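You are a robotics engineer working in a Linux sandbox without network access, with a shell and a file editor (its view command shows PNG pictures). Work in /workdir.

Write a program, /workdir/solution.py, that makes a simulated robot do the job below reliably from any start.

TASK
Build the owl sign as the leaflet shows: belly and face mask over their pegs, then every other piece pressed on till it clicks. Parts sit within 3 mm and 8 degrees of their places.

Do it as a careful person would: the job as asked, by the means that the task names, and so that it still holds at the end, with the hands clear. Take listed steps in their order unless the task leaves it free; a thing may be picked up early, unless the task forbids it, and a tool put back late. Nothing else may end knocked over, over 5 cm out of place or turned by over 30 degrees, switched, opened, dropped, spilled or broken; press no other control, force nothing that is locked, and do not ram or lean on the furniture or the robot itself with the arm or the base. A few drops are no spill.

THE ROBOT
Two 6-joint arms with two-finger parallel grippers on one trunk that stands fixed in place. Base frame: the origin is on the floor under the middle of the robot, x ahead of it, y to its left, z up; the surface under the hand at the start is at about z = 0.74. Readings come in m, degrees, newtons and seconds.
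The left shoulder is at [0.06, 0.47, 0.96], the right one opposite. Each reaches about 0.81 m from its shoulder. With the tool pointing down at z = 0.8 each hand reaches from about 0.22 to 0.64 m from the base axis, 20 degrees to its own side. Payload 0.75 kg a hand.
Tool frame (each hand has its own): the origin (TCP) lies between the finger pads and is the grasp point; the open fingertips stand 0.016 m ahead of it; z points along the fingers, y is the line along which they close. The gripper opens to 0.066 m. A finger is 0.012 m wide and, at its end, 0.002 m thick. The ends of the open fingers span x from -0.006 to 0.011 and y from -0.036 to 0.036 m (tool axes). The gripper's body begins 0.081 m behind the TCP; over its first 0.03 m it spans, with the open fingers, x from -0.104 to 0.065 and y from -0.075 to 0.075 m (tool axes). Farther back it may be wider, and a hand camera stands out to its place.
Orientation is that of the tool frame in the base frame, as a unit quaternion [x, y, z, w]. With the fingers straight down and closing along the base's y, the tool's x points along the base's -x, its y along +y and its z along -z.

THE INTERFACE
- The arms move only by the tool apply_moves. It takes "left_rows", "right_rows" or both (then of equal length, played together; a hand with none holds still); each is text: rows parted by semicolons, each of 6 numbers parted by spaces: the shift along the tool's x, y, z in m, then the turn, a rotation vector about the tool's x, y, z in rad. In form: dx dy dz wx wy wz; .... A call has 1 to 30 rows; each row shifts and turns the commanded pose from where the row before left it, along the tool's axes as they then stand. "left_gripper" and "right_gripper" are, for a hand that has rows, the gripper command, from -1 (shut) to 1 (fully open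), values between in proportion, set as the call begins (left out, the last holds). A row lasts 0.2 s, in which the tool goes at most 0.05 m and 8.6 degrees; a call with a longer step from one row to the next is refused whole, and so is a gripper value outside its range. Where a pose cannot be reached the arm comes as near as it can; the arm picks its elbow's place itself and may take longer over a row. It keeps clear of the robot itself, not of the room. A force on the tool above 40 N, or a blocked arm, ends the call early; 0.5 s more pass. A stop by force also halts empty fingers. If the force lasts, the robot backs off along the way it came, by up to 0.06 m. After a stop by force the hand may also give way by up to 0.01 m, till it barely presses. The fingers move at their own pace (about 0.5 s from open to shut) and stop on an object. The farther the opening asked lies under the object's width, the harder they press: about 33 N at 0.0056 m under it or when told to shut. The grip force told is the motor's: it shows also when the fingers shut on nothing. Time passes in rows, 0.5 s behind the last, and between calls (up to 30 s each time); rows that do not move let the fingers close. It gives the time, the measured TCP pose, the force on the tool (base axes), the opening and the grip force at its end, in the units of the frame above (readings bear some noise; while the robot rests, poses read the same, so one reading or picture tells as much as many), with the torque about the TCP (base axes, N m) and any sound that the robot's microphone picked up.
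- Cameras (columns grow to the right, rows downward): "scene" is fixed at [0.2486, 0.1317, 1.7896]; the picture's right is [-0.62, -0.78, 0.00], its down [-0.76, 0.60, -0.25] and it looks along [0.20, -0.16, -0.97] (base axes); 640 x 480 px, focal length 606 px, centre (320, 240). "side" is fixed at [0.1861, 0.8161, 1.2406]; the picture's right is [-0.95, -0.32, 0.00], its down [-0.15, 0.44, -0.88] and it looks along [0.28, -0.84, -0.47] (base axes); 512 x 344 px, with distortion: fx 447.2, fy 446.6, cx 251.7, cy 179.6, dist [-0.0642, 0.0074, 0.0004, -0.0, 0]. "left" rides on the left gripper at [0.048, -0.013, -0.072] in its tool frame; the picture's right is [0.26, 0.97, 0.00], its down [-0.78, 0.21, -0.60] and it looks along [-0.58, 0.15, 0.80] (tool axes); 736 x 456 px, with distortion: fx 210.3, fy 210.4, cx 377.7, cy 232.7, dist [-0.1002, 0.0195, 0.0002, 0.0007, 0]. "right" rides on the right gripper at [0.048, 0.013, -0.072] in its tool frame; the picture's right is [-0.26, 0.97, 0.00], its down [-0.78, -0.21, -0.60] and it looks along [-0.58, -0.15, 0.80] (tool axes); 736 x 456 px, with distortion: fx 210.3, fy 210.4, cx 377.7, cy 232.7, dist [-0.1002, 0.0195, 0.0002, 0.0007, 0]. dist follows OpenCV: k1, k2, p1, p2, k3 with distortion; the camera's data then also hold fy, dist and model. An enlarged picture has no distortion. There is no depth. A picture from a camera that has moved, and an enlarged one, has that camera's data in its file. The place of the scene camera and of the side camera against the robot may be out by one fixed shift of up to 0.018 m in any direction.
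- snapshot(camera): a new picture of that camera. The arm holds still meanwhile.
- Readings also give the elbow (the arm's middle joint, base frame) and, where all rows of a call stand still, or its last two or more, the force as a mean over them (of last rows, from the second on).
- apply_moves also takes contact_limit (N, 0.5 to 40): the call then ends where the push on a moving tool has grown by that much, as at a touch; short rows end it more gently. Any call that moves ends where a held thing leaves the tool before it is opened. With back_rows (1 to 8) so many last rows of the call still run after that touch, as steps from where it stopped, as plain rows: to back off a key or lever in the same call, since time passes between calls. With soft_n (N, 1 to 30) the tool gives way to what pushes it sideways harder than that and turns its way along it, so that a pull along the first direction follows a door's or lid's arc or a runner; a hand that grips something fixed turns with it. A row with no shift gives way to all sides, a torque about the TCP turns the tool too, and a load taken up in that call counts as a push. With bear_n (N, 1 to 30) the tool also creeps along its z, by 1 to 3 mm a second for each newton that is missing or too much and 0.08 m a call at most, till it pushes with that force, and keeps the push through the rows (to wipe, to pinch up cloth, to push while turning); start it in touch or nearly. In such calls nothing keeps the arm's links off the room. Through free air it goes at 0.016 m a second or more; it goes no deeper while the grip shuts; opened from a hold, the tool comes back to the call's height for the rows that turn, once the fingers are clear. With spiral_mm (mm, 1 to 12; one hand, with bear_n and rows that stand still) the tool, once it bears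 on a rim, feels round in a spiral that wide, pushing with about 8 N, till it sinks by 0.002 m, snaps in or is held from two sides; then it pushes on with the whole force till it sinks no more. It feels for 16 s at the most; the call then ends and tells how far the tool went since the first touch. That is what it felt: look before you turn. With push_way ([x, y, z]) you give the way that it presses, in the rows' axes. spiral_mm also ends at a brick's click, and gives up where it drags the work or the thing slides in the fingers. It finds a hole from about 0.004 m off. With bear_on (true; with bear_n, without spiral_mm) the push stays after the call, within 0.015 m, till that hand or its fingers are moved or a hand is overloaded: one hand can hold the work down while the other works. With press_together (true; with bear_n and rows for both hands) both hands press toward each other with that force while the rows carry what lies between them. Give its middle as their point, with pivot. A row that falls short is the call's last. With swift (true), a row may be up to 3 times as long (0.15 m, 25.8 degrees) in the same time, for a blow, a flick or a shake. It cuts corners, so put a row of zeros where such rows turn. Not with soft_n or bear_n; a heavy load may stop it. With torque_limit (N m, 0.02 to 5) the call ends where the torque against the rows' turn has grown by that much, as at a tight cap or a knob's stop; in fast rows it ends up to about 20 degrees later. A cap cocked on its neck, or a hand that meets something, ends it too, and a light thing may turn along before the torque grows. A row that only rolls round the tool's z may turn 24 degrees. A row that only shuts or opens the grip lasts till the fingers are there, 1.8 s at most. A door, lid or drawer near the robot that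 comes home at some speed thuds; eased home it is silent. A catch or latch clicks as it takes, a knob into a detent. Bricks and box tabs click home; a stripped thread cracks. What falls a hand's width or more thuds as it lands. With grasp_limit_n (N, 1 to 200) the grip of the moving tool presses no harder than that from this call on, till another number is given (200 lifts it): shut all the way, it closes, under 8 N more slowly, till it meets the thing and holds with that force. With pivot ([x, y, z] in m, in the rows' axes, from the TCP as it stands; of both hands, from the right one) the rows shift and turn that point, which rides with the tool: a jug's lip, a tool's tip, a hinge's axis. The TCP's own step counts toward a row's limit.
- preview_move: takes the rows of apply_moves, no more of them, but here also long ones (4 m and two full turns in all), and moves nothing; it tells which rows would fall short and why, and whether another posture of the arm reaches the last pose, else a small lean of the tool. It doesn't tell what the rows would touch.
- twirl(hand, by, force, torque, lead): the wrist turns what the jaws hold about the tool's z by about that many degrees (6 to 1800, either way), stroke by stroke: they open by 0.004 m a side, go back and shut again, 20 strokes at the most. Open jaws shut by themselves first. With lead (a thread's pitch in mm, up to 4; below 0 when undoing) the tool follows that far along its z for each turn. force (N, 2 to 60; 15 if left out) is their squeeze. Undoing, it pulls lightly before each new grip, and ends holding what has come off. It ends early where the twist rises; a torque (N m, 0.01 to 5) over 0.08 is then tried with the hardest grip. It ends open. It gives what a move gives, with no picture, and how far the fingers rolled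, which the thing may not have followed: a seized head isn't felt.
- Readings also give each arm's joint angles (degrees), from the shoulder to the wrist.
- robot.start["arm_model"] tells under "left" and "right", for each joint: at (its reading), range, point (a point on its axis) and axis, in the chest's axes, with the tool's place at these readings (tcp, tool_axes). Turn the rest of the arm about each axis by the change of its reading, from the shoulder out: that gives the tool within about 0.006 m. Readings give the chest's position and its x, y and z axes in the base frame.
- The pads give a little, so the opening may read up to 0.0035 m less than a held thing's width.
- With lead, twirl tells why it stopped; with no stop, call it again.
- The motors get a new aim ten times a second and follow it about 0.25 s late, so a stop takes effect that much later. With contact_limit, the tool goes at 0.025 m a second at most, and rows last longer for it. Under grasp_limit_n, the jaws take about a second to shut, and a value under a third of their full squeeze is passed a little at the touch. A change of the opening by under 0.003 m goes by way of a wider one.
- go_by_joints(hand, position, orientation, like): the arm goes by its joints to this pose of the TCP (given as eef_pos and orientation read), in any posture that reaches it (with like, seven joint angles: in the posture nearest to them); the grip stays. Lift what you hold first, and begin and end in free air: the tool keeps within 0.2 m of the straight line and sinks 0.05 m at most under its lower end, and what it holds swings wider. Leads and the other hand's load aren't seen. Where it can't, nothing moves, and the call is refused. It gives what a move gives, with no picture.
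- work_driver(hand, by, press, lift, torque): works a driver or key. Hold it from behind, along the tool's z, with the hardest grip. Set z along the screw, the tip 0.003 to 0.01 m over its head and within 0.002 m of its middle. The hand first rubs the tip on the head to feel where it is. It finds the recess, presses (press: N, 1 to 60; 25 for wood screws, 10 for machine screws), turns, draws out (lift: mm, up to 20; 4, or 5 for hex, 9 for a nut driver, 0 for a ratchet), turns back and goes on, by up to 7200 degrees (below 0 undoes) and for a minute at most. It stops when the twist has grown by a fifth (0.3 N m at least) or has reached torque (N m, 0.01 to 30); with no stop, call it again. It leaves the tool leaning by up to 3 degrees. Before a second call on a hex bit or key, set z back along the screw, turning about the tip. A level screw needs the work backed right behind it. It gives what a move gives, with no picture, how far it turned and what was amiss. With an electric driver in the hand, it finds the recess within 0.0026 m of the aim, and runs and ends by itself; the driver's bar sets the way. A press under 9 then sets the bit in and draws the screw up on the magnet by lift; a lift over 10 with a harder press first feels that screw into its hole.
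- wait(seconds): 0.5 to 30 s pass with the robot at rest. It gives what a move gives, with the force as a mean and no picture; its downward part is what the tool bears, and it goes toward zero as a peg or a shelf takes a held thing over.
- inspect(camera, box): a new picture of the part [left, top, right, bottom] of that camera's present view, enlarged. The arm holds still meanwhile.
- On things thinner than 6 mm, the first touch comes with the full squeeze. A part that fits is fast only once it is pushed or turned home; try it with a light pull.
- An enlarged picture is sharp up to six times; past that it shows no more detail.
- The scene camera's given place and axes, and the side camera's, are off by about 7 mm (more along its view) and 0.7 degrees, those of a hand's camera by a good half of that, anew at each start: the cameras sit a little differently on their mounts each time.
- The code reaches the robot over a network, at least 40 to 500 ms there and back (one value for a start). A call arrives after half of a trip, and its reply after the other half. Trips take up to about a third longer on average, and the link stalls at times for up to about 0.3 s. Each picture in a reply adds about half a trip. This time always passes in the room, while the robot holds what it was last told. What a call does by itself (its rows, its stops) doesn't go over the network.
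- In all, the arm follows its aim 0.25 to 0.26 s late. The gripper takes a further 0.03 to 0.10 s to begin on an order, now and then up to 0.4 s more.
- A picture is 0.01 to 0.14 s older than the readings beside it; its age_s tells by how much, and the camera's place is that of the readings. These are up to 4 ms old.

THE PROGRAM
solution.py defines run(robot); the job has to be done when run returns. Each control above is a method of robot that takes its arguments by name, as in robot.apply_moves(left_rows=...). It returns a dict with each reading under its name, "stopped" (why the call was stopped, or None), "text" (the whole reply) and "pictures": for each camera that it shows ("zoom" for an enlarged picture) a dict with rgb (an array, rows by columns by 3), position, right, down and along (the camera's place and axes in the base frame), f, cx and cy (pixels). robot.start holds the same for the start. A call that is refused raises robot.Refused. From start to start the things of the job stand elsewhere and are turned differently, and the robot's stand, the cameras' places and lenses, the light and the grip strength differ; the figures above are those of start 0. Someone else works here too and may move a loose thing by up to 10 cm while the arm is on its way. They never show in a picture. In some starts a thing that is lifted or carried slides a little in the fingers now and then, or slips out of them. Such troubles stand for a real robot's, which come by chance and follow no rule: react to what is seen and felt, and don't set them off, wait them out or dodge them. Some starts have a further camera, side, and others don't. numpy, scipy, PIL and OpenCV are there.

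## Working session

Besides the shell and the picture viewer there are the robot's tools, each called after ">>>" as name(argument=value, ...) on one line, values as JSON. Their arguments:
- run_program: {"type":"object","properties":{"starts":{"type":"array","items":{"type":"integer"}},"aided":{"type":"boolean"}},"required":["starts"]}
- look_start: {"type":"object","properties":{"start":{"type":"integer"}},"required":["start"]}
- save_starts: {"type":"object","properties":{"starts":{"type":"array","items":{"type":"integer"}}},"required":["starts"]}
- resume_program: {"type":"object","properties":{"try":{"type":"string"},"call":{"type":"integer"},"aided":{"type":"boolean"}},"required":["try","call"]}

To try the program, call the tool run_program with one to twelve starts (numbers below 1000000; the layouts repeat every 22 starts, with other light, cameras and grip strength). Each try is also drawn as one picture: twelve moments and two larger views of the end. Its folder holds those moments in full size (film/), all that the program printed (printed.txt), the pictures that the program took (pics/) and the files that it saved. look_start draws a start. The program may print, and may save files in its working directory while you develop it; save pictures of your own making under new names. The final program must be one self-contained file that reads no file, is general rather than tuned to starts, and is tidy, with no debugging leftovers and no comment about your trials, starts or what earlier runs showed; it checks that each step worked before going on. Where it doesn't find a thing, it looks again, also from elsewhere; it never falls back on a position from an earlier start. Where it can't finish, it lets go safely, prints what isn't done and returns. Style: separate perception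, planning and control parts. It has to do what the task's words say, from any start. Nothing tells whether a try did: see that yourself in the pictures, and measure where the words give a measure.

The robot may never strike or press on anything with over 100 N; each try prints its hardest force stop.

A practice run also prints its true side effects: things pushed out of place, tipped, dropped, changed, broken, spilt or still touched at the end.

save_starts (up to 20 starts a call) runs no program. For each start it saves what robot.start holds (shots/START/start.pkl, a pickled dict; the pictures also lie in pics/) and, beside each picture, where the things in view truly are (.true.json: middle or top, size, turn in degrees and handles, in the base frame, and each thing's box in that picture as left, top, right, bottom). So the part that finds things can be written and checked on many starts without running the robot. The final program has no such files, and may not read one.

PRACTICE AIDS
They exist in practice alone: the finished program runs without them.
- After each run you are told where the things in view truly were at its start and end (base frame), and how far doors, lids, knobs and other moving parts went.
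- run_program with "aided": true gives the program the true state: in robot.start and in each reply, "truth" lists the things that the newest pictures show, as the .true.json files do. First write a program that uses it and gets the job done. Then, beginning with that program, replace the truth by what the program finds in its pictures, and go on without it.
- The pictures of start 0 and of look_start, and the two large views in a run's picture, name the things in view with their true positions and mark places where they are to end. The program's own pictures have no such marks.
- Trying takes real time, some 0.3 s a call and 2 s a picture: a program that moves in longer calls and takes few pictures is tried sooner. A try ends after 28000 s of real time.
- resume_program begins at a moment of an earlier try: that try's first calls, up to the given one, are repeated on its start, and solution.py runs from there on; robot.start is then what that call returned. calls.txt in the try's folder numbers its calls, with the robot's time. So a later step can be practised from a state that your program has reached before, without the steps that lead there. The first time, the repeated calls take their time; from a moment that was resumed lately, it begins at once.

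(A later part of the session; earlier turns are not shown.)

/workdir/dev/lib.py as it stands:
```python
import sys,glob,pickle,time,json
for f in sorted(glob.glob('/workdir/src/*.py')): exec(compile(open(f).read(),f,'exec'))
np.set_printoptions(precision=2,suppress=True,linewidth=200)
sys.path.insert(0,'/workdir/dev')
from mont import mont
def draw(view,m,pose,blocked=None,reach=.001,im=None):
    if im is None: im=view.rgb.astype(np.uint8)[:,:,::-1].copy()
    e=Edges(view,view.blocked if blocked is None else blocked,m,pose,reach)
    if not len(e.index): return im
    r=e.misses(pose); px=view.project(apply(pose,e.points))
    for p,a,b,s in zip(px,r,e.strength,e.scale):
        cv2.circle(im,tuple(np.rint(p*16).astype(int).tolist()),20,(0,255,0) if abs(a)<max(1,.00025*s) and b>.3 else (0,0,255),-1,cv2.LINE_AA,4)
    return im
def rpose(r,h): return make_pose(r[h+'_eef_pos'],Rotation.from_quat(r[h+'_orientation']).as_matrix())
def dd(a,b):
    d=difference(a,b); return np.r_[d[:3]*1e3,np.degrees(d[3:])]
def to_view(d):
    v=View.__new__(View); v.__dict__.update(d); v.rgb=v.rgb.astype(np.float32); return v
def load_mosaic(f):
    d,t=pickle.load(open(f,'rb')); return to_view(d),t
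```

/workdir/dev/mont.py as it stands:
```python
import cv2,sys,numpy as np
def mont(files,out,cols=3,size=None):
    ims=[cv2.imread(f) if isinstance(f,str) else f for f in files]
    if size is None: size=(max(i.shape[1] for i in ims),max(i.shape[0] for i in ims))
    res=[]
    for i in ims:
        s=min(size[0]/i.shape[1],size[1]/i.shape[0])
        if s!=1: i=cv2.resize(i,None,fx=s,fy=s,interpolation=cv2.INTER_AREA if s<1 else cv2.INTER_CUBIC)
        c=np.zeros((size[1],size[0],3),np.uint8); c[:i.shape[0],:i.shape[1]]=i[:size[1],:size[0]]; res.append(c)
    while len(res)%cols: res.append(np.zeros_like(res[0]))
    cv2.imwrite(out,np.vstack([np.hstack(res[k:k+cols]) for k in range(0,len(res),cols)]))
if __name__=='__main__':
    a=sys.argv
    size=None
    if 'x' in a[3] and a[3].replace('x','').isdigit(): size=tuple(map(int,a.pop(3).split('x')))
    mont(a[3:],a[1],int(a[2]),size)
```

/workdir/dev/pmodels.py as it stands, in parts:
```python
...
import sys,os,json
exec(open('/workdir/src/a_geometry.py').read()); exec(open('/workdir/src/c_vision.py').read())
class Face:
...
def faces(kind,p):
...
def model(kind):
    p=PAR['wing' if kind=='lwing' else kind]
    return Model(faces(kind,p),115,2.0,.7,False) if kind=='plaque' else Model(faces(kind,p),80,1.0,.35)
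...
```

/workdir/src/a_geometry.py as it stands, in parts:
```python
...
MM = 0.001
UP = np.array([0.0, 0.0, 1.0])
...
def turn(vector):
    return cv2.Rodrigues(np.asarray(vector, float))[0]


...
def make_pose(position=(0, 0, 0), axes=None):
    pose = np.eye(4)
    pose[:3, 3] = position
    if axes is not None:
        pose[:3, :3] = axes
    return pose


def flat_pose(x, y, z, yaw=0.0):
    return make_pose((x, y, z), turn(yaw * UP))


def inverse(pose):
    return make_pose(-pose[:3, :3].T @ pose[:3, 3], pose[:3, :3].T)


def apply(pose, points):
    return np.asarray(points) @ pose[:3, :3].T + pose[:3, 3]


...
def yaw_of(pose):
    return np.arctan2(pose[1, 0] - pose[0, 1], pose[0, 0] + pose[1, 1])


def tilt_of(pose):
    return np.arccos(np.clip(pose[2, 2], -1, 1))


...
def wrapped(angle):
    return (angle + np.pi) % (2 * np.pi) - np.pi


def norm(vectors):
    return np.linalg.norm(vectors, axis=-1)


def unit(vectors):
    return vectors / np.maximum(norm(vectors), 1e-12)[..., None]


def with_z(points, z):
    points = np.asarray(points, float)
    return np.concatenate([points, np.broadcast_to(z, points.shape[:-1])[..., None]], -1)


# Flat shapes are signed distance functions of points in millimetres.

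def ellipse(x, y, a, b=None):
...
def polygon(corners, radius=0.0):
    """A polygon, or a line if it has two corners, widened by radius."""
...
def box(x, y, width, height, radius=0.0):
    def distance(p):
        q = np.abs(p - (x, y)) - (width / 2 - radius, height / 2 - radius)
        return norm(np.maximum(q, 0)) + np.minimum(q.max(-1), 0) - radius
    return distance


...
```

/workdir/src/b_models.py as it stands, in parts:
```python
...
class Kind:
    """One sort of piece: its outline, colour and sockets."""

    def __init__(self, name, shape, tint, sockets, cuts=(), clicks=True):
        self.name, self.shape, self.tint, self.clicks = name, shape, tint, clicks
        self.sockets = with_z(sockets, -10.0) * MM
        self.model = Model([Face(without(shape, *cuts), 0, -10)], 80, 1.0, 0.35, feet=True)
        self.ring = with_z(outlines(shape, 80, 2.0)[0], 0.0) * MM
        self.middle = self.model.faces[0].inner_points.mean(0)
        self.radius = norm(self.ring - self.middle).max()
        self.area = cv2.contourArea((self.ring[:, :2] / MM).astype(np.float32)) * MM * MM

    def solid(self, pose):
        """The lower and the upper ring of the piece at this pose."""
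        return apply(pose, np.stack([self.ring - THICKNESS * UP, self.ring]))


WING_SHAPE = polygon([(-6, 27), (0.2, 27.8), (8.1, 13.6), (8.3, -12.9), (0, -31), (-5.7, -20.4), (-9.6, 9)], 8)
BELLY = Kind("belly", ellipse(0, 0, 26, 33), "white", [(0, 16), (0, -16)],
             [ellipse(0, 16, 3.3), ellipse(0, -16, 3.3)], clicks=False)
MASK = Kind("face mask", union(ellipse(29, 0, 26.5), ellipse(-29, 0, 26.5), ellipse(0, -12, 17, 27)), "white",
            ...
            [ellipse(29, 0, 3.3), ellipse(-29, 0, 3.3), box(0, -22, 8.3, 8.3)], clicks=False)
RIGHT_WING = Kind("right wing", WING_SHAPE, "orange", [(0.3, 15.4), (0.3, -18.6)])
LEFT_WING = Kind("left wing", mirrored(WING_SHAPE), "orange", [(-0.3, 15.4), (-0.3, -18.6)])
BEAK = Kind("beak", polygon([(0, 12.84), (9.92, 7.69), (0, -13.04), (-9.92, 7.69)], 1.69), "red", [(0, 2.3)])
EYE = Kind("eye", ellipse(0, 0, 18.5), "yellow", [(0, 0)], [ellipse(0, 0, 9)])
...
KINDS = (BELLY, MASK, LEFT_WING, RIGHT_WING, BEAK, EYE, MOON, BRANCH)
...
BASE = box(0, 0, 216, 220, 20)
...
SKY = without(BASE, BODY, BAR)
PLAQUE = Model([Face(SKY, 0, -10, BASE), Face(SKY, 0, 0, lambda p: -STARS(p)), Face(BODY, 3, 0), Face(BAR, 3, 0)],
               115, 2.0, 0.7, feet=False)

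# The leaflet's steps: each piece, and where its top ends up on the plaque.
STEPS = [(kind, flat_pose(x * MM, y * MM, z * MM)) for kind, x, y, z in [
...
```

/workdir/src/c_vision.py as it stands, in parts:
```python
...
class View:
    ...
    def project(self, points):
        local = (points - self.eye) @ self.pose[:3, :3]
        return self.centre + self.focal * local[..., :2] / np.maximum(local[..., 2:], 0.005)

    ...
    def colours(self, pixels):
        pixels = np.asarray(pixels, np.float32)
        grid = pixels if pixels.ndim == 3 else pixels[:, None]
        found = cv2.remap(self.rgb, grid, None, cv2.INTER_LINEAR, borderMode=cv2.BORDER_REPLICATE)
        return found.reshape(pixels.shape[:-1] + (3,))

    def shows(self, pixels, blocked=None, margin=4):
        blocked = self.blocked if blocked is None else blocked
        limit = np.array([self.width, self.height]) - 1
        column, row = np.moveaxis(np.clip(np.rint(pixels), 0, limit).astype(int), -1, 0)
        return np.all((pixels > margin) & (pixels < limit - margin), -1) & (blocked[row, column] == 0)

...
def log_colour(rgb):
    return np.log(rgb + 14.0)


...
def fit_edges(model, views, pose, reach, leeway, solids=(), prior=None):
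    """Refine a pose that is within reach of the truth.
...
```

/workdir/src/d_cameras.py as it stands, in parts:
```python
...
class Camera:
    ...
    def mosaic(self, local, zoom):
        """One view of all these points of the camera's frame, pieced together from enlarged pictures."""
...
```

View /workdir/view/a.png

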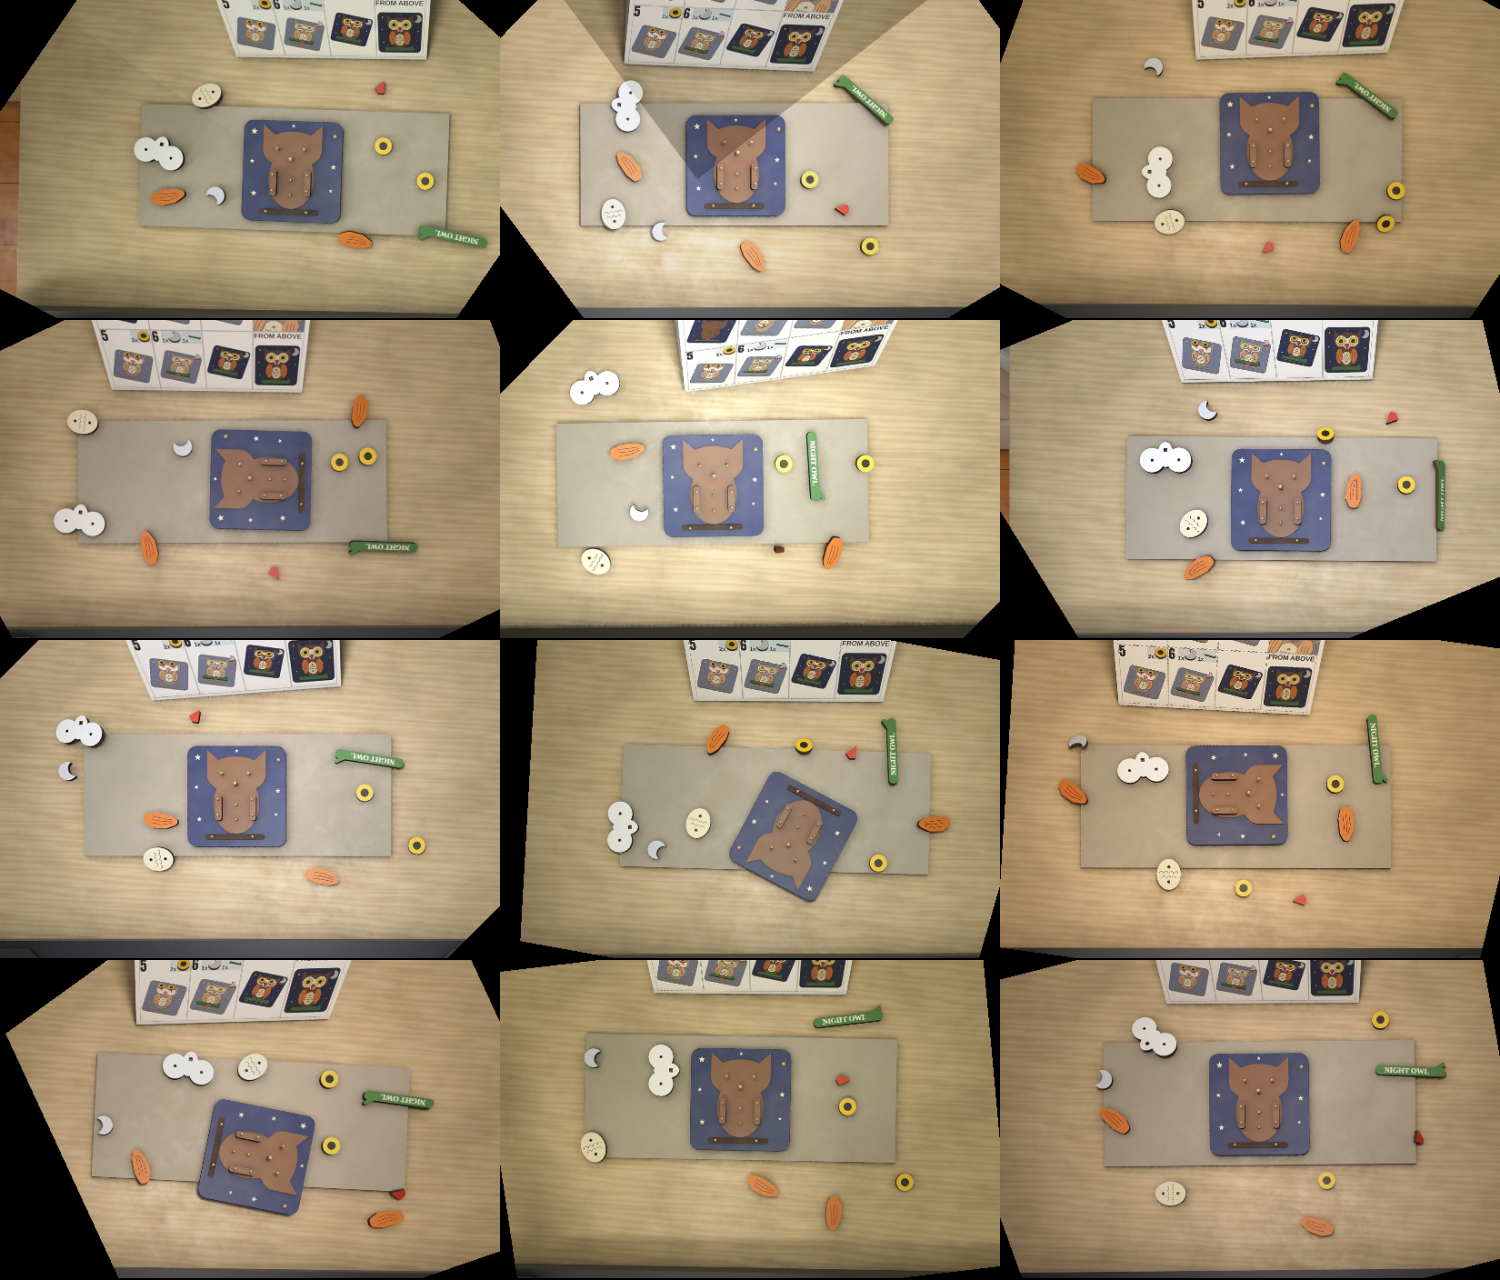

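```bash
cd /workdir && python3 - <<'EOF'
s=open('src/b_models.py').read()
s=s.replace('''    """One sort of piece: its outline, colour and sockets."""

    def __init__(self, name, shape, tint, sockets, cuts=(), clicks=True):
        self.name, self.shape, self.tint, self.clicks = name, shape, tint, clicks
''','''    """One sort of piece: its outline, colour, sockets and engraved lines."""

    def __init__(self, name, shape, tint, sockets, cuts=(), lines=(), clicks=True):
        self.name, self.shape, self.tint, self.clicks = name, shape, tint, clicks
        self.engraving = with_z(np.reshape(lines, (-1, 2)), 0.0) * MM
''')
s=s.replace('''        self.middle = self.model.faces[0].inner_points.mean(0)
        self.radius = norm(self.ring - self.middle).max()
        self.area = cv2.contourArea((self.ring[:, :2] / MM).astype(np.float32)) * MM * MM
''','''        self.middle, self.area = centroid(self.ring[:, :2] / MM)
        self.middle = with_z(self.middle, 0.0) * MM
        self.radius = norm(self.ring - self.middle).max()
''')
s=s.replace('''BELLY = Kind("belly", ellipse(0, 0, 26, 33), "white", [(0, 16), (0, -16)],
             [ellipse(0, 16, 3.3), ellipse(0, -16, 3.3)], clicks=False)''','''FEATHERS = np.array([np.linspace(a, b, 10) for x, tip in ((-8, -3.7), (-1, -0.2), (6, 3.3))
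                     for a, b in (((x, 19), (x + 2.5, -3)), ((x + 2.5, -3), (tip, -25.5)))])
SCALLOPS = [(x + 4.7 * np.cos(a), y - 4.7 * np.sin(a)) for a in np.linspace(0.3, np.pi - 0.3, 7)
            for x, y in ((-11, 8.3), (0, 8.3), (11, 8.3), (-16, -1.7), (-5.5, -1.7), (5.5, -1.7), (16, -1.7))]
BELLY = Kind("belly", ellipse(0, 0, 26, 33), "white", [(0, 16), (0, -16)],
             [ellipse(0, 16, 3.3), ellipse(0, -16, 3.3)], SCALLOPS, clicks=False)''')
s=s.replace('[(0.3, 15.4), (0.3, -18.6)])','[(0.3, 15.4), (0.3, -18.6)], lines=FEATHERS)')
s=s.replace('[(-0.3, 15.4), (-0.3, -18.6)])','[(-0.3, 15.4), (-0.3, -18.6)],\n                 lines=FEATHERS * (-1, 1))')
s=s.replace('''# The leaflet's steps''','''BOARD = box(0, 0, 270, 680)
LEAFLET = box(125, 0, 250, 420)

# The leaflet's steps''')
open('src/b_models.py','w').write(s)
s=open('src/a_geometry.py').read()
s=s.replace('''# Flat shapes are''','''def centroid(corners):
    """The middle and the area of a polygon."""
    moments = cv2.moments(np.asarray(corners, np.float32))
    return np.array([moments["m10"], moments["m01"]]) / max(moments["m00"], 1e-9), moments["m00"]


# Flat shapes are''')
open('src/a_geometry.py','w').write(s)
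EOF
cat > src/d_search.py <<'EOF'


# ----------------------------------------------------------------------------
# Perception: finding things whose place is not known
# ----------------------------------------------------------------------------

WORK_LOW, WORK_HIGH = np.array([0.16, -0.58]), np.array([0.86, 0.58])

# For each colour: how to weigh the log colours, and the range in which its pieces stand out.
TINTS = {"orange": ((1, -0.8, -0.2), (0.22, 0.75)), "red": ((1, -1, 0), (0.25, 0.9)),
         "yellow": ((0.3, 0.7, -1), (0.35, 1.1)), "green": ((-0.7, 1, -0.3), (0.08, 0.4)),
         "white": ((0, 0.2, 0.8), (4.5, 5.58))}


class Plan:
    """A view redrawn as from straight above, true for things at height z."""

    def __init__(self, view, z, cell, low=WORK_LOW, high=WORK_HIGH):
        self.low, self.z, self.cell = np.asarray(low), z, cell
        columns, rows = np.ceil((high - self.low) / cell).astype(int)
        pixels = view.project(self.points(np.stack(np.meshgrid(np.arange(columns), np.arange(rows)), -1)))
        self.seen = view.shows(pixels)
        self.logs = log_colour(view.colours(pixels))

    def points(self, cells):
        return with_z(self.low + np.asarray(cells) * self.cell, self.z)

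    def cells(self, points):
        return (points[..., :2] - self.low) / self.cell

    def channel(self, weights):
        return self.logs @ np.array(weights, np.float32)

    def match(self, values, pattern, extent, yaws):
        """The flat pose at which a pattern of weights agrees best with the values."""
        axis = np.arange(-int(extent / self.cell), int(extent / self.cell) + 1) * self.cell / MM
        kernel = pattern(np.stack(np.meshgrid(axis, axis), -1)).astype(np.float32)
        values = np.where(self.seen, values, 0).astype(np.float32)

        def best_at(yaw):
            warp = cv2.getRotationMatrix2D((len(axis) // 2,) * 2, -np.degrees(yaw), 1)
            agreement = cv2.filter2D(values, -1, cv2.warpAffine(kernel, warp, kernel.shape),
                                     borderType=cv2.BORDER_CONSTANT)
            _, score, _, cell = cv2.minMaxLoc(agreement)
            return score, cell, yaw
        yaw = max(map(best_at, yaws))[2]
        _, cell, yaw = max(map(best_at, yaw + np.linspace(-0.6, 0.6, 9) * (yaws[1] - yaws[0])))
        return flat_pose(*self.points(cell), yaw)

    def blobs(self, tint, smallest, largest, allowed):
        """The borders, in cells, of patches of this colour with an area in the range, in square millimetres."""
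        weights, span = TINTS[tint]
        values = cv2.GaussianBlur(self.channel(weights), (0, 0), 0.6)
        for level in np.linspace(*span, 24 if tint == "white" else 12):
            patches = ((values > level) & self.seen).astype(np.uint8)
            patches = cv2.morphologyEx(patches, cv2.MORPH_OPEN, np.ones((2, 2), np.uint8))
            borders, family = cv2.findContours(patches, cv2.RETR_CCOMP, cv2.CHAIN_APPROX_NONE)
            for border, links in zip(borders, family[0] if borders else ()):
                if links[3] < 0 and smallest < cv2.contourArea(border) * (self.cell / MM) ** 2 < largest:
                    if allowed(self.points(border[:, 0].mean(0))):
                        yield border[:, 0] - 0.5


def rim(shape, width):
    """Weights of 1 just inside a shape and -1 just outside."""
    return lambda p: -np.sign(shape(p)) * (np.abs(shape(p)) < width)


def find_plaque(view, z):
    plan = Plan(view, z, 3 * MM)
    blueness = np.clip((plan.channel((-1, 0, 1)) - 0.1) / 0.15, -1, 1)
    guess = plan.match(blueness, lambda p: -np.sign(SKY(p)) * (BASE(p) < 12), 0.165, np.radians(np.arange(0, 360, 6)))
    return fit_edges(PLAQUE, [view], guess, 6 * MM, [0.02, 0.02, 0.03, 0.03, 0.03, 0.1])


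def find_board(view, z):
    plan = Plan(view, z, 2.5 * MM)
    greyness = plan.channel((-1, 0, 1))
    greyness = np.clip(greyness - cv2.blur(np.minimum(greyness, -0.1), (25, 25)), -0.06, 0.06)
    return plan.match(greyness, rim(BOARD, 12), 0.38, np.radians(np.arange(-90, 90, 3)))


def find_leaflet(view, z):
    """The pose of the middle of the leaflet's front edge, with x toward its back."""
    plan = Plan(view, z, 3 * MM)
    whiteness = plan.channel((-1, 0, 2))
    whiteness = np.clip(whiteness - np.median(whiteness[plan.seen]), -0.1, 0.7)
    return plan.match(whiteness, lambda p: rim(LEAFLET, 12)(p) * (p[..., 0] < 30), 0.23,
                      np.radians(np.arange(-60, 60, 3)))


TRIAL_TILTS = np.array([(0.0, 0.0, 0.0)] + [(tilt * np.cos(way), tilt * np.sin(way), 0) for tilt in (0.25, 0.5, 0.72)
                                            for way in np.arange(8) * np.pi / 4])
TRIAL_AXES = np.array([[turn(tilt) @ turn(yaw * UP) for yaw in np.arange(48) * np.pi / 24] for tilt in TRIAL_TILTS])


def guess_poses(kind, plan, border, eye):
    """Poses that would show the piece with this border, the likeliest first, and how many mm each is off."""
    centre = centroid(border)[0]
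    reach = int(1.3 * kind.radius / plan.cell) + 4
    away = np.ones((2 * reach + 1,) * 2, np.uint8)
    local = np.clip(np.rint(border - centre).astype(int) + reach, 0, 2 * reach)
    away[local[:, 1], local[:, 0]] = 0
    gaps = cv2.distanceTransform(away, cv2.DIST_L2, 3) * plan.cell / MM
    middle = plan.points(centre)
    sight = (middle - eye) / (middle - eye)[2]
    rings = (kind.ring[::1 + len(kind.ring) // 60] - kind.middle) @ np.swapaxes(TRIAL_AXES, -1, -2)
    cells = np.clip(np.rint((rings - rings[..., 2:] * sight)[..., :2] / plan.cell).astype(int) + reach, 0, 2 * reach)
    misses = np.sqrt(np.mean(gaps[cells[..., 1], cells[..., 0]] ** 2, -1))
    misses += 0.35 * norm(TRIAL_TILTS)[:, None]
    guesses = []
    for _ in range(4):
        tilt, yaw = np.unravel_index(np.argmin(misses), misses.shape)
        axes = TRIAL_AXES[tilt, yaw]
        guesses.append((misses[tilt, yaw], make_pose(middle - axes @ kind.middle, axes)))
        apart = np.abs(wrapped((np.arange(48) - yaw) * np.pi / 24)) * (kind is not EYE)
        misses[(norm(TRIAL_TILTS - TRIAL_TILTS[tilt]) < 0.45)[:, None] & (apart < 0.8)] = np.inf
    return guesses


def engraving_depth(kind, view, pose):
    """How much darker than the rest of the top the engraved lines are at this pose."""
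    brightness = []
    for points in (kind.model.faces[0].inner_points, kind.engraving):
        pixels = view.project(apply(pose, points))
        pixels = pixels[view.shows(pixels)]
        if len(pixels) < 10:
            return 0.0
        brightness.append(log_colour(view.colours(pixels)).mean())
    return brightness[0] - brightness[1]


def merit(kind, view, fit):
    """How well a fit explains the picture, about 1 at best."""
    return fit.support - 0.3 * min(fit.error, 1) + np.clip(2 * engraving_depth(kind, view, fit.pose), -0.1, 0.25)


def find_pieces(kinds, view, z, allowed):
    """The loose pieces of these kinds in the view, as (merit, kind, pose), the surest first."""
    plan = Plan(view, z, MM)
    found = []
    for kind in kinds:
        spots = []
        for border in plan.blobs(kind.tint, 0.4 * kind.area, 1.3 * kind.area, allowed):
            spots.append(guess_poses(kind, plan, border, view.eye))
        spots.sort(key=lambda guesses: guesses[0][0])
        tried = []
        for guesses in spots:
            place = apply(guesses[0][1], kind.middle)
            if guesses[0][0] > 3 or len(tried) == 4 or any(norm(place - other) < 0.012 for other in tried):
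                continue
            tried.append(place)
            fits = [fit_edges(kind.model, [view], pose, 3 * MM, [0.01, 0.01, 0.005, 0.15, 0.15, 0.3])
                    for miss, pose in guesses if miss < guesses[0][0] + 1.2]
            best = max(fits, key=lambda fit: merit(kind, view, fit) - 0.1 * tilt_of(fit.pose))
            found.append((merit(kind, view, best), kind, best.pose))
    pieces = []
    for candidate in sorted(found, key=lambda piece: -piece[0]):
        if candidate[0] > 0.4 and all(norm(candidate[2][:2, 3] - other[2][:2, 3]) > 0.015 for other in pieces):
            pieces.append(candidate)
    return pieces
EOF
cat > dev/t11.py <<'EOF'
exec(open('/workdir/dev/lib.py').read())
ims=[]
for f in sorted(glob.glob('runs/011*/mosaic.pkl')):
    v,T=load_mosaic(f); t0=time.time()
    tp=[t for t in T if 'plaque' in t['name']][0]; P=flat_pose(*tp['centre'][:2],.759,np.radians(tp['yaw']))
    fp=find_plaque(v,.759); print(f[5:17],f'plaque {fp.support:.2f}',dd(fp.pose,P),end=' ')
    v.pose=flat_pose(*P[:3,3],yaw_of(fp.pose))@inverse(fp.pose)@v.pose
    B=find_board(v,.749); tb=[t for t in T if 'board' in t['name']][0]; print('board',dd(B,flat_pose(*tb['centre'][:2],.749,np.radians(tb['yaw']+90)))[[0,1,5]],end=' ')
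    Lf=find_leaflet(v,.74); print('leaf',Lf[:2,3],np.degrees(yaw_of(Lf)).round(),f'{time.time()-t0:.1f}s',end=' '); t0=time.time()
    ok=lambda p:BASE(apply(inverse(P),p)[:2]/MM)>0 and LEAFLET(apply(inverse(Lf),p)[:2]/MM)>0
    R=find_pieces(KINDS,v,.756,ok); print(f'{time.time()-t0:.1f}s'); s=''
    for m,k,p in R:
        c=apply(p,np.r_[(k.ring.min(0)+k.ring.max(0))[:2]/2,-.005])
        t=min([t for t in T if k.name in t['name']],key=lambda t:norm(c-t['centre']))
        e=(c-t['centre'])*1e3; dy=np.degrees(wrapped(yaw_of(p)-np.radians(t['yaw'])))*(k is not EYE); ti=np.degrees(tilt_of(p))
        bad=norm(e[:2])>4 or abs(dy)>6 or abs(ti-t['tilt'])>8 or m<.7
        s+=f"{k.name[:6]} {m:.2f}"+(f" **{e.round()} yaw{dy:.0f} tilt{ti:.0f}/{t['tilt']} " if bad else '')+'; '
    print('   ',len(R),s)
EOF
python3 dev/t11.py
```

```text
011_start221 plaque 0.96 [ -5.76 -10.49  10.14  -1.27  -0.2   -1.24] Traceback (most recent call last):
  File "/workdir/dev/t11.py", line 8, in <module>
    B=find_board(v,.749); tb=[t for t in T if 'board' in t['name']][0]; print('board',dd(B,flat_pose(*tb['centre'][:2],.749,np.radians(tb['yaw']+90)))[[0,1,5]],end=' ')
                             ~~~~~~~~~~~~~~~~~~~~~~~~~~~~~~~~~~~~~~^^^
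IndexError: list index out of range
```

```bash
cd /workdir && sed -i "s/tb=\[t for t in T if 'board' in t\['name'\]\]\[0\]/tb=[t for t in json.load(open(f'shots\/{int(f[14:17])%22}\/pics\/000_scene.true.json'))['things'] if 'board' in t['name']][0]/" dev/t11.py && python3 dev/t11.py
```

```text
011_start221 plaque 0.96 [ -5.76 -10.49  10.14  -1.27  -0.2   -1.24] board [-0.5  0.5 -1.1] leaf [ 0.73 -0.17] -1.0 2.6s 4.6s
    10 right  1.23; left w 1.22 **[ 5.  2. -0.] yaw-1 tilt3/0 ; belly 1.17 **[ 3. -3.  2.] yaw-3 tilt11/11 ; eye 0.96 **[-5.  1. -6.] yaw0 tilt2/0 ; eye 0.96; moon 0.96; face m 0.93 **[ 5. -2.  4.] yaw-1 tilt1/0 ; beak 0.89 **[-5. -4. -1.] yaw-2 tilt3/0 ; branch 0.79 **[-6.  5. 19.] yaw-1 tilt24/6 ; belly 0.60 **[-134.   78.   -2.] yaw96 tilt20/11 ; 
011_start222 plaque 0.91 [-2.86  8.67  8.    0.46 -0.19  0.19] board [-0.5  0.   0. ] leaf [0.71 0.06] -2.0 3.0s 4.0s
    12 left w 1.23; belly 1.20; right  1.18; beak 0.97; moon 0.96; face m 0.95; eye 0.94; eye 0.94; branch 0.91; beak 0.58 **[450.  33.  -0.] yaw113 tilt26/0 ; moon 0.49 **[ 303. -437.   -2.] yaw45 tilt38/17 ; moon 0.47 **[ 265. -474.    3.] yaw-39 tilt45/17 ; 
011_start223 plaque 0.91 [  5.19 -16.73  14.34  -0.6   -0.02  -0.37] board [-0.5  0.   0. ] leaf [ 0.72 -0.08] 2.0 2.5s 4.2s
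    10 right  1.23; left w 1.21; belly 1.20 **[ 0.  2. -6.] yaw-179 tilt12/20 ; face m 0.96; moon 0.96; beak 0.94; eye 0.94; branch 0.93; eye 0.93; moon 0.55 **[ -81. -491.    3.] yaw-115 tilt44/0 ; 
011_start224 plaque 0.88 [ 2.74 14.56 10.83  0.1   0.45  0.59] board [-0.5  0.   0. ] leaf [0.7  0.08] -1.0 2.2s 3.6s
    9 left w 1.22 **[-1. -0. -4.] yaw3 tilt1/11 ; right  1.19; belly 1.17 **[ 1.  3. -6.] yaw-178 tilt3/0 ; moon 0.98; eye 0.95; face m 0.95; eye 0.94; beak 0.88 **[-0. -2. 16.] yaw2 tilt20/0 ; branch 0.65 **[-2.  1.  3.] yaw-5 tilt33/23 ; 
011_start225 plaque 0.96 [13.24  3.25 21.15  0.48 -0.45 -0.15] board [-1.   1.  -0.1] leaf [ 0.71 -0.08] 8.0 2.5s 2.7s
    11 left w 1.24; belly 1.21; right  1.20; face m 0.97; eye 0.96; eye 0.96; moon 0.96; branch 0.92; beak 0.62 **[ 6. -1. -1.] yaw56 tilt30/90 ; moon 0.45 **[ 129. -369.    2.] yaw107 tilt45/0 ; moon 0.45 **[  82. -379.   -5.] yaw-75 tilt36/0 ; 
011_start226 plaque 0.91 [-9.95 -0.89 15.79  0.04  0.67  0.53] board [0.5  1.5  0.55] leaf [ 0.73 -0.06] 1.0 2.6s 4.0s
    9 belly 1.22; left w 1.22; right  1.22; beak 0.98; face m 0.96; eye 0.96; moon 0.96; right  0.82 **[125.  61.  -3.] yaw37 tilt52/0 ; branch 0.79; 
011_start228 plaque 0.96 [16.43  2.63 10.18 -0.12 -0.35  0.03] board [-0.5  0.   0. ] leaf [0.72 0.01] 4.0 2.7s 3.8s
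    11 left w 1.22; belly 1.21; right  1.19 **[1. 2. 2.] yaw1 tilt12/0 ; eye 0.98; eye 0.97; face m 0.95; beak 0.95; moon 0.95; branch 0.94; moon 0.46 **[-183. -219.    8.] yaw-145 tilt39/0 ; moon 0.44 **[ 79. -72.   8.] yaw-167 tilt27/0 ; 
011_start229 plaque 0.92 [-13.28  15.86   9.93   0.52   1.3    0.2 ] board [ 0.5  -0.5   0.35] leaf [ 0.74 -0.1 ] 0.0 2.8s 3.8s
    9 belly 1.22; left w 1.21; right  1.19; beak 0.98; eye 0.97; moon 0.97; face m 0.96; branch 0.96; eye 0.91; 
011_start233 plaque 0.96 [-10.32   6.9   18.23   0.61   0.92  -0.43] board [-0.5  0.   0. ] leaf [0.71 0.07] -3.0 2.6s 4.3s
    10 belly 1.23; right  1.23; left w 1.22; beak 0.97; face m 0.97; eye 0.97; eye 0.96; branch 0.95; moon 0.91 **[-1. -1.  1.] yaw6 tilt26/29 ; moon 0.45 **[  19. -642.    1.] yaw114 tilt49/29 ; 
011_start237 plaque 0.89 [-2.37  1.37 23.63 -0.23  0.45 -1.35] board [ 1.   0.5 -1. ] leaf [0.72 0.04] 2.0 2.5s 3.8s
    9 left w 1.21; right  1.20 **[-4.  6.  5.] yaw-2 tilt0/0 ; belly 1.19 **[ 1. -4. -3.] yaw178 tilt2/0 ; moon 0.97; face m 0.95; eye 0.94; eye 0.94 **[-1. -4. -6.] yaw0 tilt2/0 ; beak 0.94 **[-5.  2. -0.] yaw0 tilt33/38 ; branch 0.93 **[-4. -2. -3.] yaw-1 tilt3/0 ; 
011_start238 plaque 0.98 [ 1.76 -4.1  21.12 -0.21 -0.13 -1.08] board [-0.5  0.  -0.9] leaf [0.78 0.  ] 0.0 2.7s 4.4s
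    10 left w 1.22 **[-1.  3.  3.] yaw-1 tilt9/0 ; belly 1.22 **[ 7.  3. -3.] yaw179 tilt1/0 ; right  1.21 **[-3.  6.  3.] yaw-3 tilt11/0 ; moon 0.97 **[ 7. -1. -3.] yaw2 tilt3/0 ; eye 0.97; beak 0.97; face m 0.97; eye 0.96 **[-6.  3. -5.] yaw-0 tilt0/0 ; branch 0.93 **[-6. -2.  5.] yaw-1 tilt2/0 ; moon 0.45 **[  88. -521.   -5.] yaw118 tilt45/0 ; 
011_start239 plaque 0.91 [-11.16   3.    25.47   0.19   0.57   0.67] board [-0.5   0.    0.45] leaf [ 0.77 -0.03] 0.0 3.0s 3.4s
    9 left w 1.22; belly 1.21; right  1.21; moon 0.98; eye 0.96; eye 0.95 **[ 4.  2. -2.] yaw0 tilt1/0 ; face m 0.94; branch 0.94 **[ 5.  1. -2.] yaw1 tilt3/0 ; beak 0.91; 
```

```bash
cd /workdir && cat > dev/t12.py <<'EOF'
exec(open('/workdir/dev/lib.py').read())
def crop(v,im,p,r=.05):
    c=v.project(p[:3,3]); h=int(r*v.focal[0]/norm(v.eye-p[:3,3])); return cv2.resize(cv2.getRectSubPix(im,(2*h,2*h),tuple(c)),(300,300),interpolation=cv2.INTER_CUBIC)
ims=[]
for st,k in [(221,BRANCH),(224,BRANCH),(226,BRANCH),(226,EYE),(224,BEAK),(223,BELLY),(224,BELLY),(222,BELLY)]:
    v,T=load_mosaic(f'runs/011_start{st}/mosaic.pkl')
    fp=find_plaque(v,.759); v.pose=flat_pose(*fp.pose[:2,3],.759,yaw_of(fp.pose))@inverse(fp.pose)@v.pose
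    R=find_pieces([k],v,.756,lambda p:p[0]<.7)
    m,_,p=R[1] if k is EYE else R[0]
    print(st,k.name,m,np.degrees(tilt_of(p)),engraving_depth(k,v,p),engraving_depth(k,v,p@flat_pose(0,0,0,np.pi)))
    r=k.radius*1.15+.006; c=v.project(p[:3,3]); h=r*v.focal[0]/norm(v.eye-p[:3,3]); s=170/h
    w=copy.copy(v); w.focal=v.focal*s; w.centre=(v.centre-c)*s+170; w.rgb=cv2.warpAffine(v.rgb,np.c_[np.eye(2)*s,170-c*s],(340,340),flags=cv2.INTER_CUBIC)
    im=np.clip(w.rgb,0,255).astype(np.uint8)[:,:,::-1].copy()
    for ring,col in zip(k.solid(p),[(255,0,0),(0,0,255)]):
        for q in w.project(ring): cv2.circle(im,tuple(np.rint(q).astype(int).tolist()),1,col,-1)
    for q in w.project(apply(p,k.engraving)): cv2.circle(im,tuple(np.rint(q).astype(int).tolist()),1,(0,200,0),-1)
    ims.append(im)
mont(ims,'view/a.png',4)
EOF
python3 dev/t12.py
```

```text
221 branch 0.7281418124230116 9.214105417231274 0.0 0.0
224 branch 0.6463773868743515 32.56368214980472 0.0 0.0
226 branch 0.7930921017287128 33.73231880647559 0.0 0.0
226 eye 0.8035080825664245 23.688064418775944 0.0 0.0
224 beak 0.8888114654920106 16.779969900315155 0.0 0.0
223 belly 1.20265053431975 11.949364149953547 0.13764381 0.2787795
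224 belly 1.1736024756926593 2.9339396430425664 0.1401887 0.19670439
222 belly 1.2025467778540677 1.9041771215325891 0.28363514 0.119654655
```

View /workdir/view/a.png

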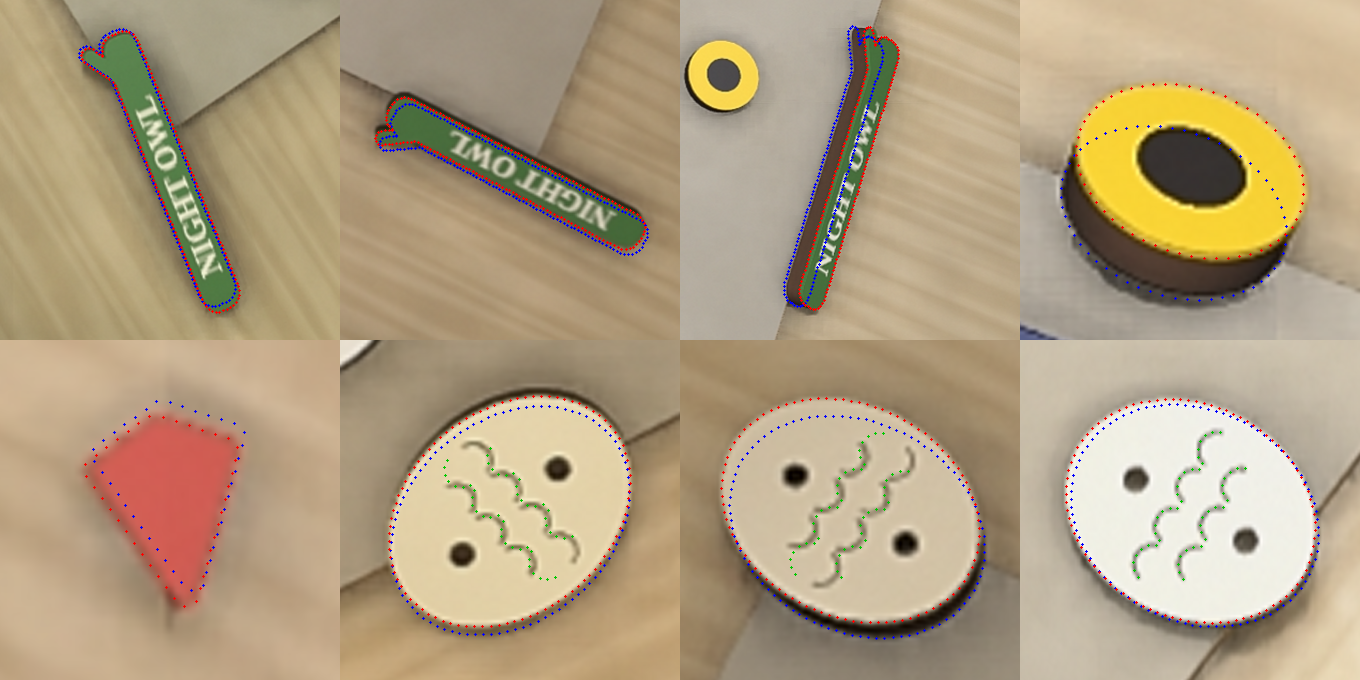

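```bash
cd /workdir && python3 - <<'EOF'
s=open('src/d_search.py').read()
a=s.index('# For each colour'); b=s.index('class Plan')
s=s[:a]+'''# For each colour: how to weigh the log colours, the range in which its pieces stand out, and their hues.
TINTS = {"orange": ((1, -0.8, -0.2), (0.22, 0.75), (25, 70)), "red": ((1, -1, 0), (0.25, 0.9), (-30, 28)),
         "yellow": ((0.3, 0.7, -1), (0.35, 1.1), (68, 105)), "green": ((-0.7, 1, -0.3), (0.08, 0.4), (100, 170)),
         "white": ((0, 0.2, 0.8), (4.5, 5.58), None)}


'''+s[b:]
s=s.replace("weights, span = TINTS[tint]","weights, span, _ = TINTS[tint]")
a=s.index('def engraving_depth'); b=s.index('def find_pieces')
s=s[:a]+'''def seen_logs(view, points, blocked=None):
    pixels = view.project(points)
    pixels = pixels[view.shows(pixels, blocked)]
    return log_colour(view.colours(pixels)) if len(pixels) else np.zeros((0, 3))


def has_tint(kind, colour):
    red, green = -np.diff(colour)
    hues = TINTS[kind.tint][2]
    if hues is None:
        return np.hypot(red, green) < 0.42 and colour.mean() > 4.2
    return np.hypot(red, green) > 0.25 and hues[0] < np.degrees(np.arctan2(green, red)) < hues[1]


def merit(kind, view, fit, blocked=None):
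    """How well a fit explains the picture, about 1 at best: edges, colour, dark walls and engraving count."""
    model, pose = kind.model, fit.pose
    top = seen_logs(view, apply(pose, model.faces[0].inner_points), blocked)
    if len(top) < 5 or not has_tint(kind, np.median(top, 0)):
        return 0.0
    score = fit.support - 0.3 * min(fit.error, 1)
    lines = seen_logs(view, apply(pose, kind.engraving), blocked)
    if len(lines) > 10:
        score += np.clip(top.mean() - lines.mean(), -0.1, 0.3)
    points, normals = apply(pose, model.points[model.is_foot]), model.normals[model.is_foot] @ pose[:3, :3].T
    facing = np.sum(normals * unit(view.eye - points), 1)
    for chosen, offset, dark in ((facing > 0.25, 0.0, True), (facing < -0.05, 1.3 * MM, False)):
        down = 0.5 if dark else 0.0
        beside = seen_logs(view, (points + (1 - down) * THICKNESS * pose[:3, 2] + offset * normals)[chosen], blocked)
        wrong = (beside[:, 1] < min(np.median(top[:, 1]) - 0.2, 4.35)) != dark
        score -= 0.3 * wrong.sum() / len(points)
    return score


def right_way_up(kind, views, pose, blocked=None):
    """The belly's outline is the same both ways round; its scallops tell which way it lies."""
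    if kind is not BELLY:
        return pose
    ways = [pose, pose @ flat_pose(0, 0, 0, np.pi)]
    brightness = np.zeros(2)
    for view in views:
        pixels = view.project(np.array([apply(way, kind.engraving) for way in ways]))
        brightness += np.sum(log_colour(view.colours(pixels)).mean(-1) * view.shows(pixels, blocked).all(0), 1)
    return ways[np.argmin(brightness)]


'''+s[b:]
s=s.replace('''            best = max(fits, key=lambda fit: merit(kind, view, fit) - 0.1 * tilt_of(fit.pose))
''','''            for fit in fits:
                fit.pose = right_way_up(kind, [view], fit.pose)
            best = max(fits, key=lambda fit: merit(kind, view, fit) - 0.1 * tilt_of(fit.pose))
''')
open('src/d_search.py','w').write(s)
s=open('dev/t11.py').read()
s=s.replace("bad=norm(e[:2])>4 or abs(dy)>6 or abs(ti-t['tilt'])>8 or m<.7","bad=norm(e[:2])>9 or abs(dy)>6 or abs(ti-t['tilt'])>12 or m<.7").replace("print(f[5:17],f'plaque {fp.support:.2f}',dd(fp.pose,P),end=' ')","print(f[14:17],end='')")
s=s.replace("print('board'","('board'").replace("[[0,1,5]],end=' ')","[[0,1,5]])").replace("print('leaf',Lf[:2,3],np.degrees(yaw_of(Lf)).round(),f'{time.time()-t0:.1f}s',end=' '); ","").replace("print(f'{time.time()-t0:.1f}s'); ","")
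open('dev/t11.py','w').write(s)
EOF
python3 dev/t11.py
```

```text
221    10 right  1.16; left w 1.14; belly 1.14; eye 0.96; eye 0.96; moon 0.96; face m 0.92; beak 0.89; branch 0.79 **[-6.  5. 19.] yaw-1 tilt24/6 ; belly 0.54 **[-134.   77.   -2.] yaw96 tilt20/11 ; 
222    10 belly 1.24; left w 1.16; right  1.09; beak 0.97; moon 0.95; face m 0.95; eye 0.94; eye 0.94; branch 0.90; moon 0.41 **[ 303. -437.   -2.] yaw45 tilt38/17 ; 
223    11 belly 1.26; left w 1.18; right  1.16; face m 0.96; moon 0.96; beak 0.94; eye 0.94; eye 0.93; branch 0.93; moon 0.45 **[ -81. -491.    3.] yaw-115 tilt44/0 ; moon 0.44 **[ -53. -454.    1.] yaw-175 tilt44/0 ; 
224    9 left w 1.14; belly 1.12; right  1.12; moon 0.98; eye 0.94; eye 0.94; face m 0.94; beak 0.85; branch 0.49 **[-2.  1.  3.] yaw-5 tilt33/23 ; 
225    8 belly 1.26; left w 1.18 **[-3.  2. -5.] yaw1 tilt17/0 ; right  1.18; face m 0.97; eye 0.96; eye 0.96; moon 0.95; branch 0.92; 
226    9 belly 1.27; left w 1.25; right  1.21; beak 0.98; eye 0.96; face m 0.96; moon 0.95; eye 0.81; branch 0.67 **[0. 3. 4.] yaw-0 tilt34/39 ; 
228    10 belly 1.25; left w 1.22; right  1.16 **[2. 1. 1.] yaw-0 tilt13/0 ; eye 0.98; eye 0.97; beak 0.95; moon 0.95; branch 0.94; face m 0.94; moon 0.42 **[ 79. -72.   8.] yaw-167 tilt27/0 ; 
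229    9 belly 1.27; left w 1.26; right  1.24; beak 0.98; eye 0.97; moon 0.97; face m 0.96; branch 0.96; eye 0.91; 
233    9 belly 1.28; right  1.28; left w 1.21; beak 0.97; face m 0.97; eye 0.97; eye 0.96; branch 0.95; moon 0.90 **[-1. -1.  1.] yaw6 tilt26/29 ; 
237    9 belly 1.23; left w 1.18; right  1.13; moon 0.97; face m 0.95; eye 0.94; eye 0.94; branch 0.93; beak 0.80; 
238    9 belly 1.27; left w 1.21; right  1.15; moon 0.97; eye 0.97; beak 0.97; face m 0.96; eye 0.96; branch 0.93; 
239    9 belly 1.26; left w 1.17; right  1.15; moon 0.98; eye 0.96; eye 0.95; branch 0.94; face m 0.93; beak 0.81; 
```

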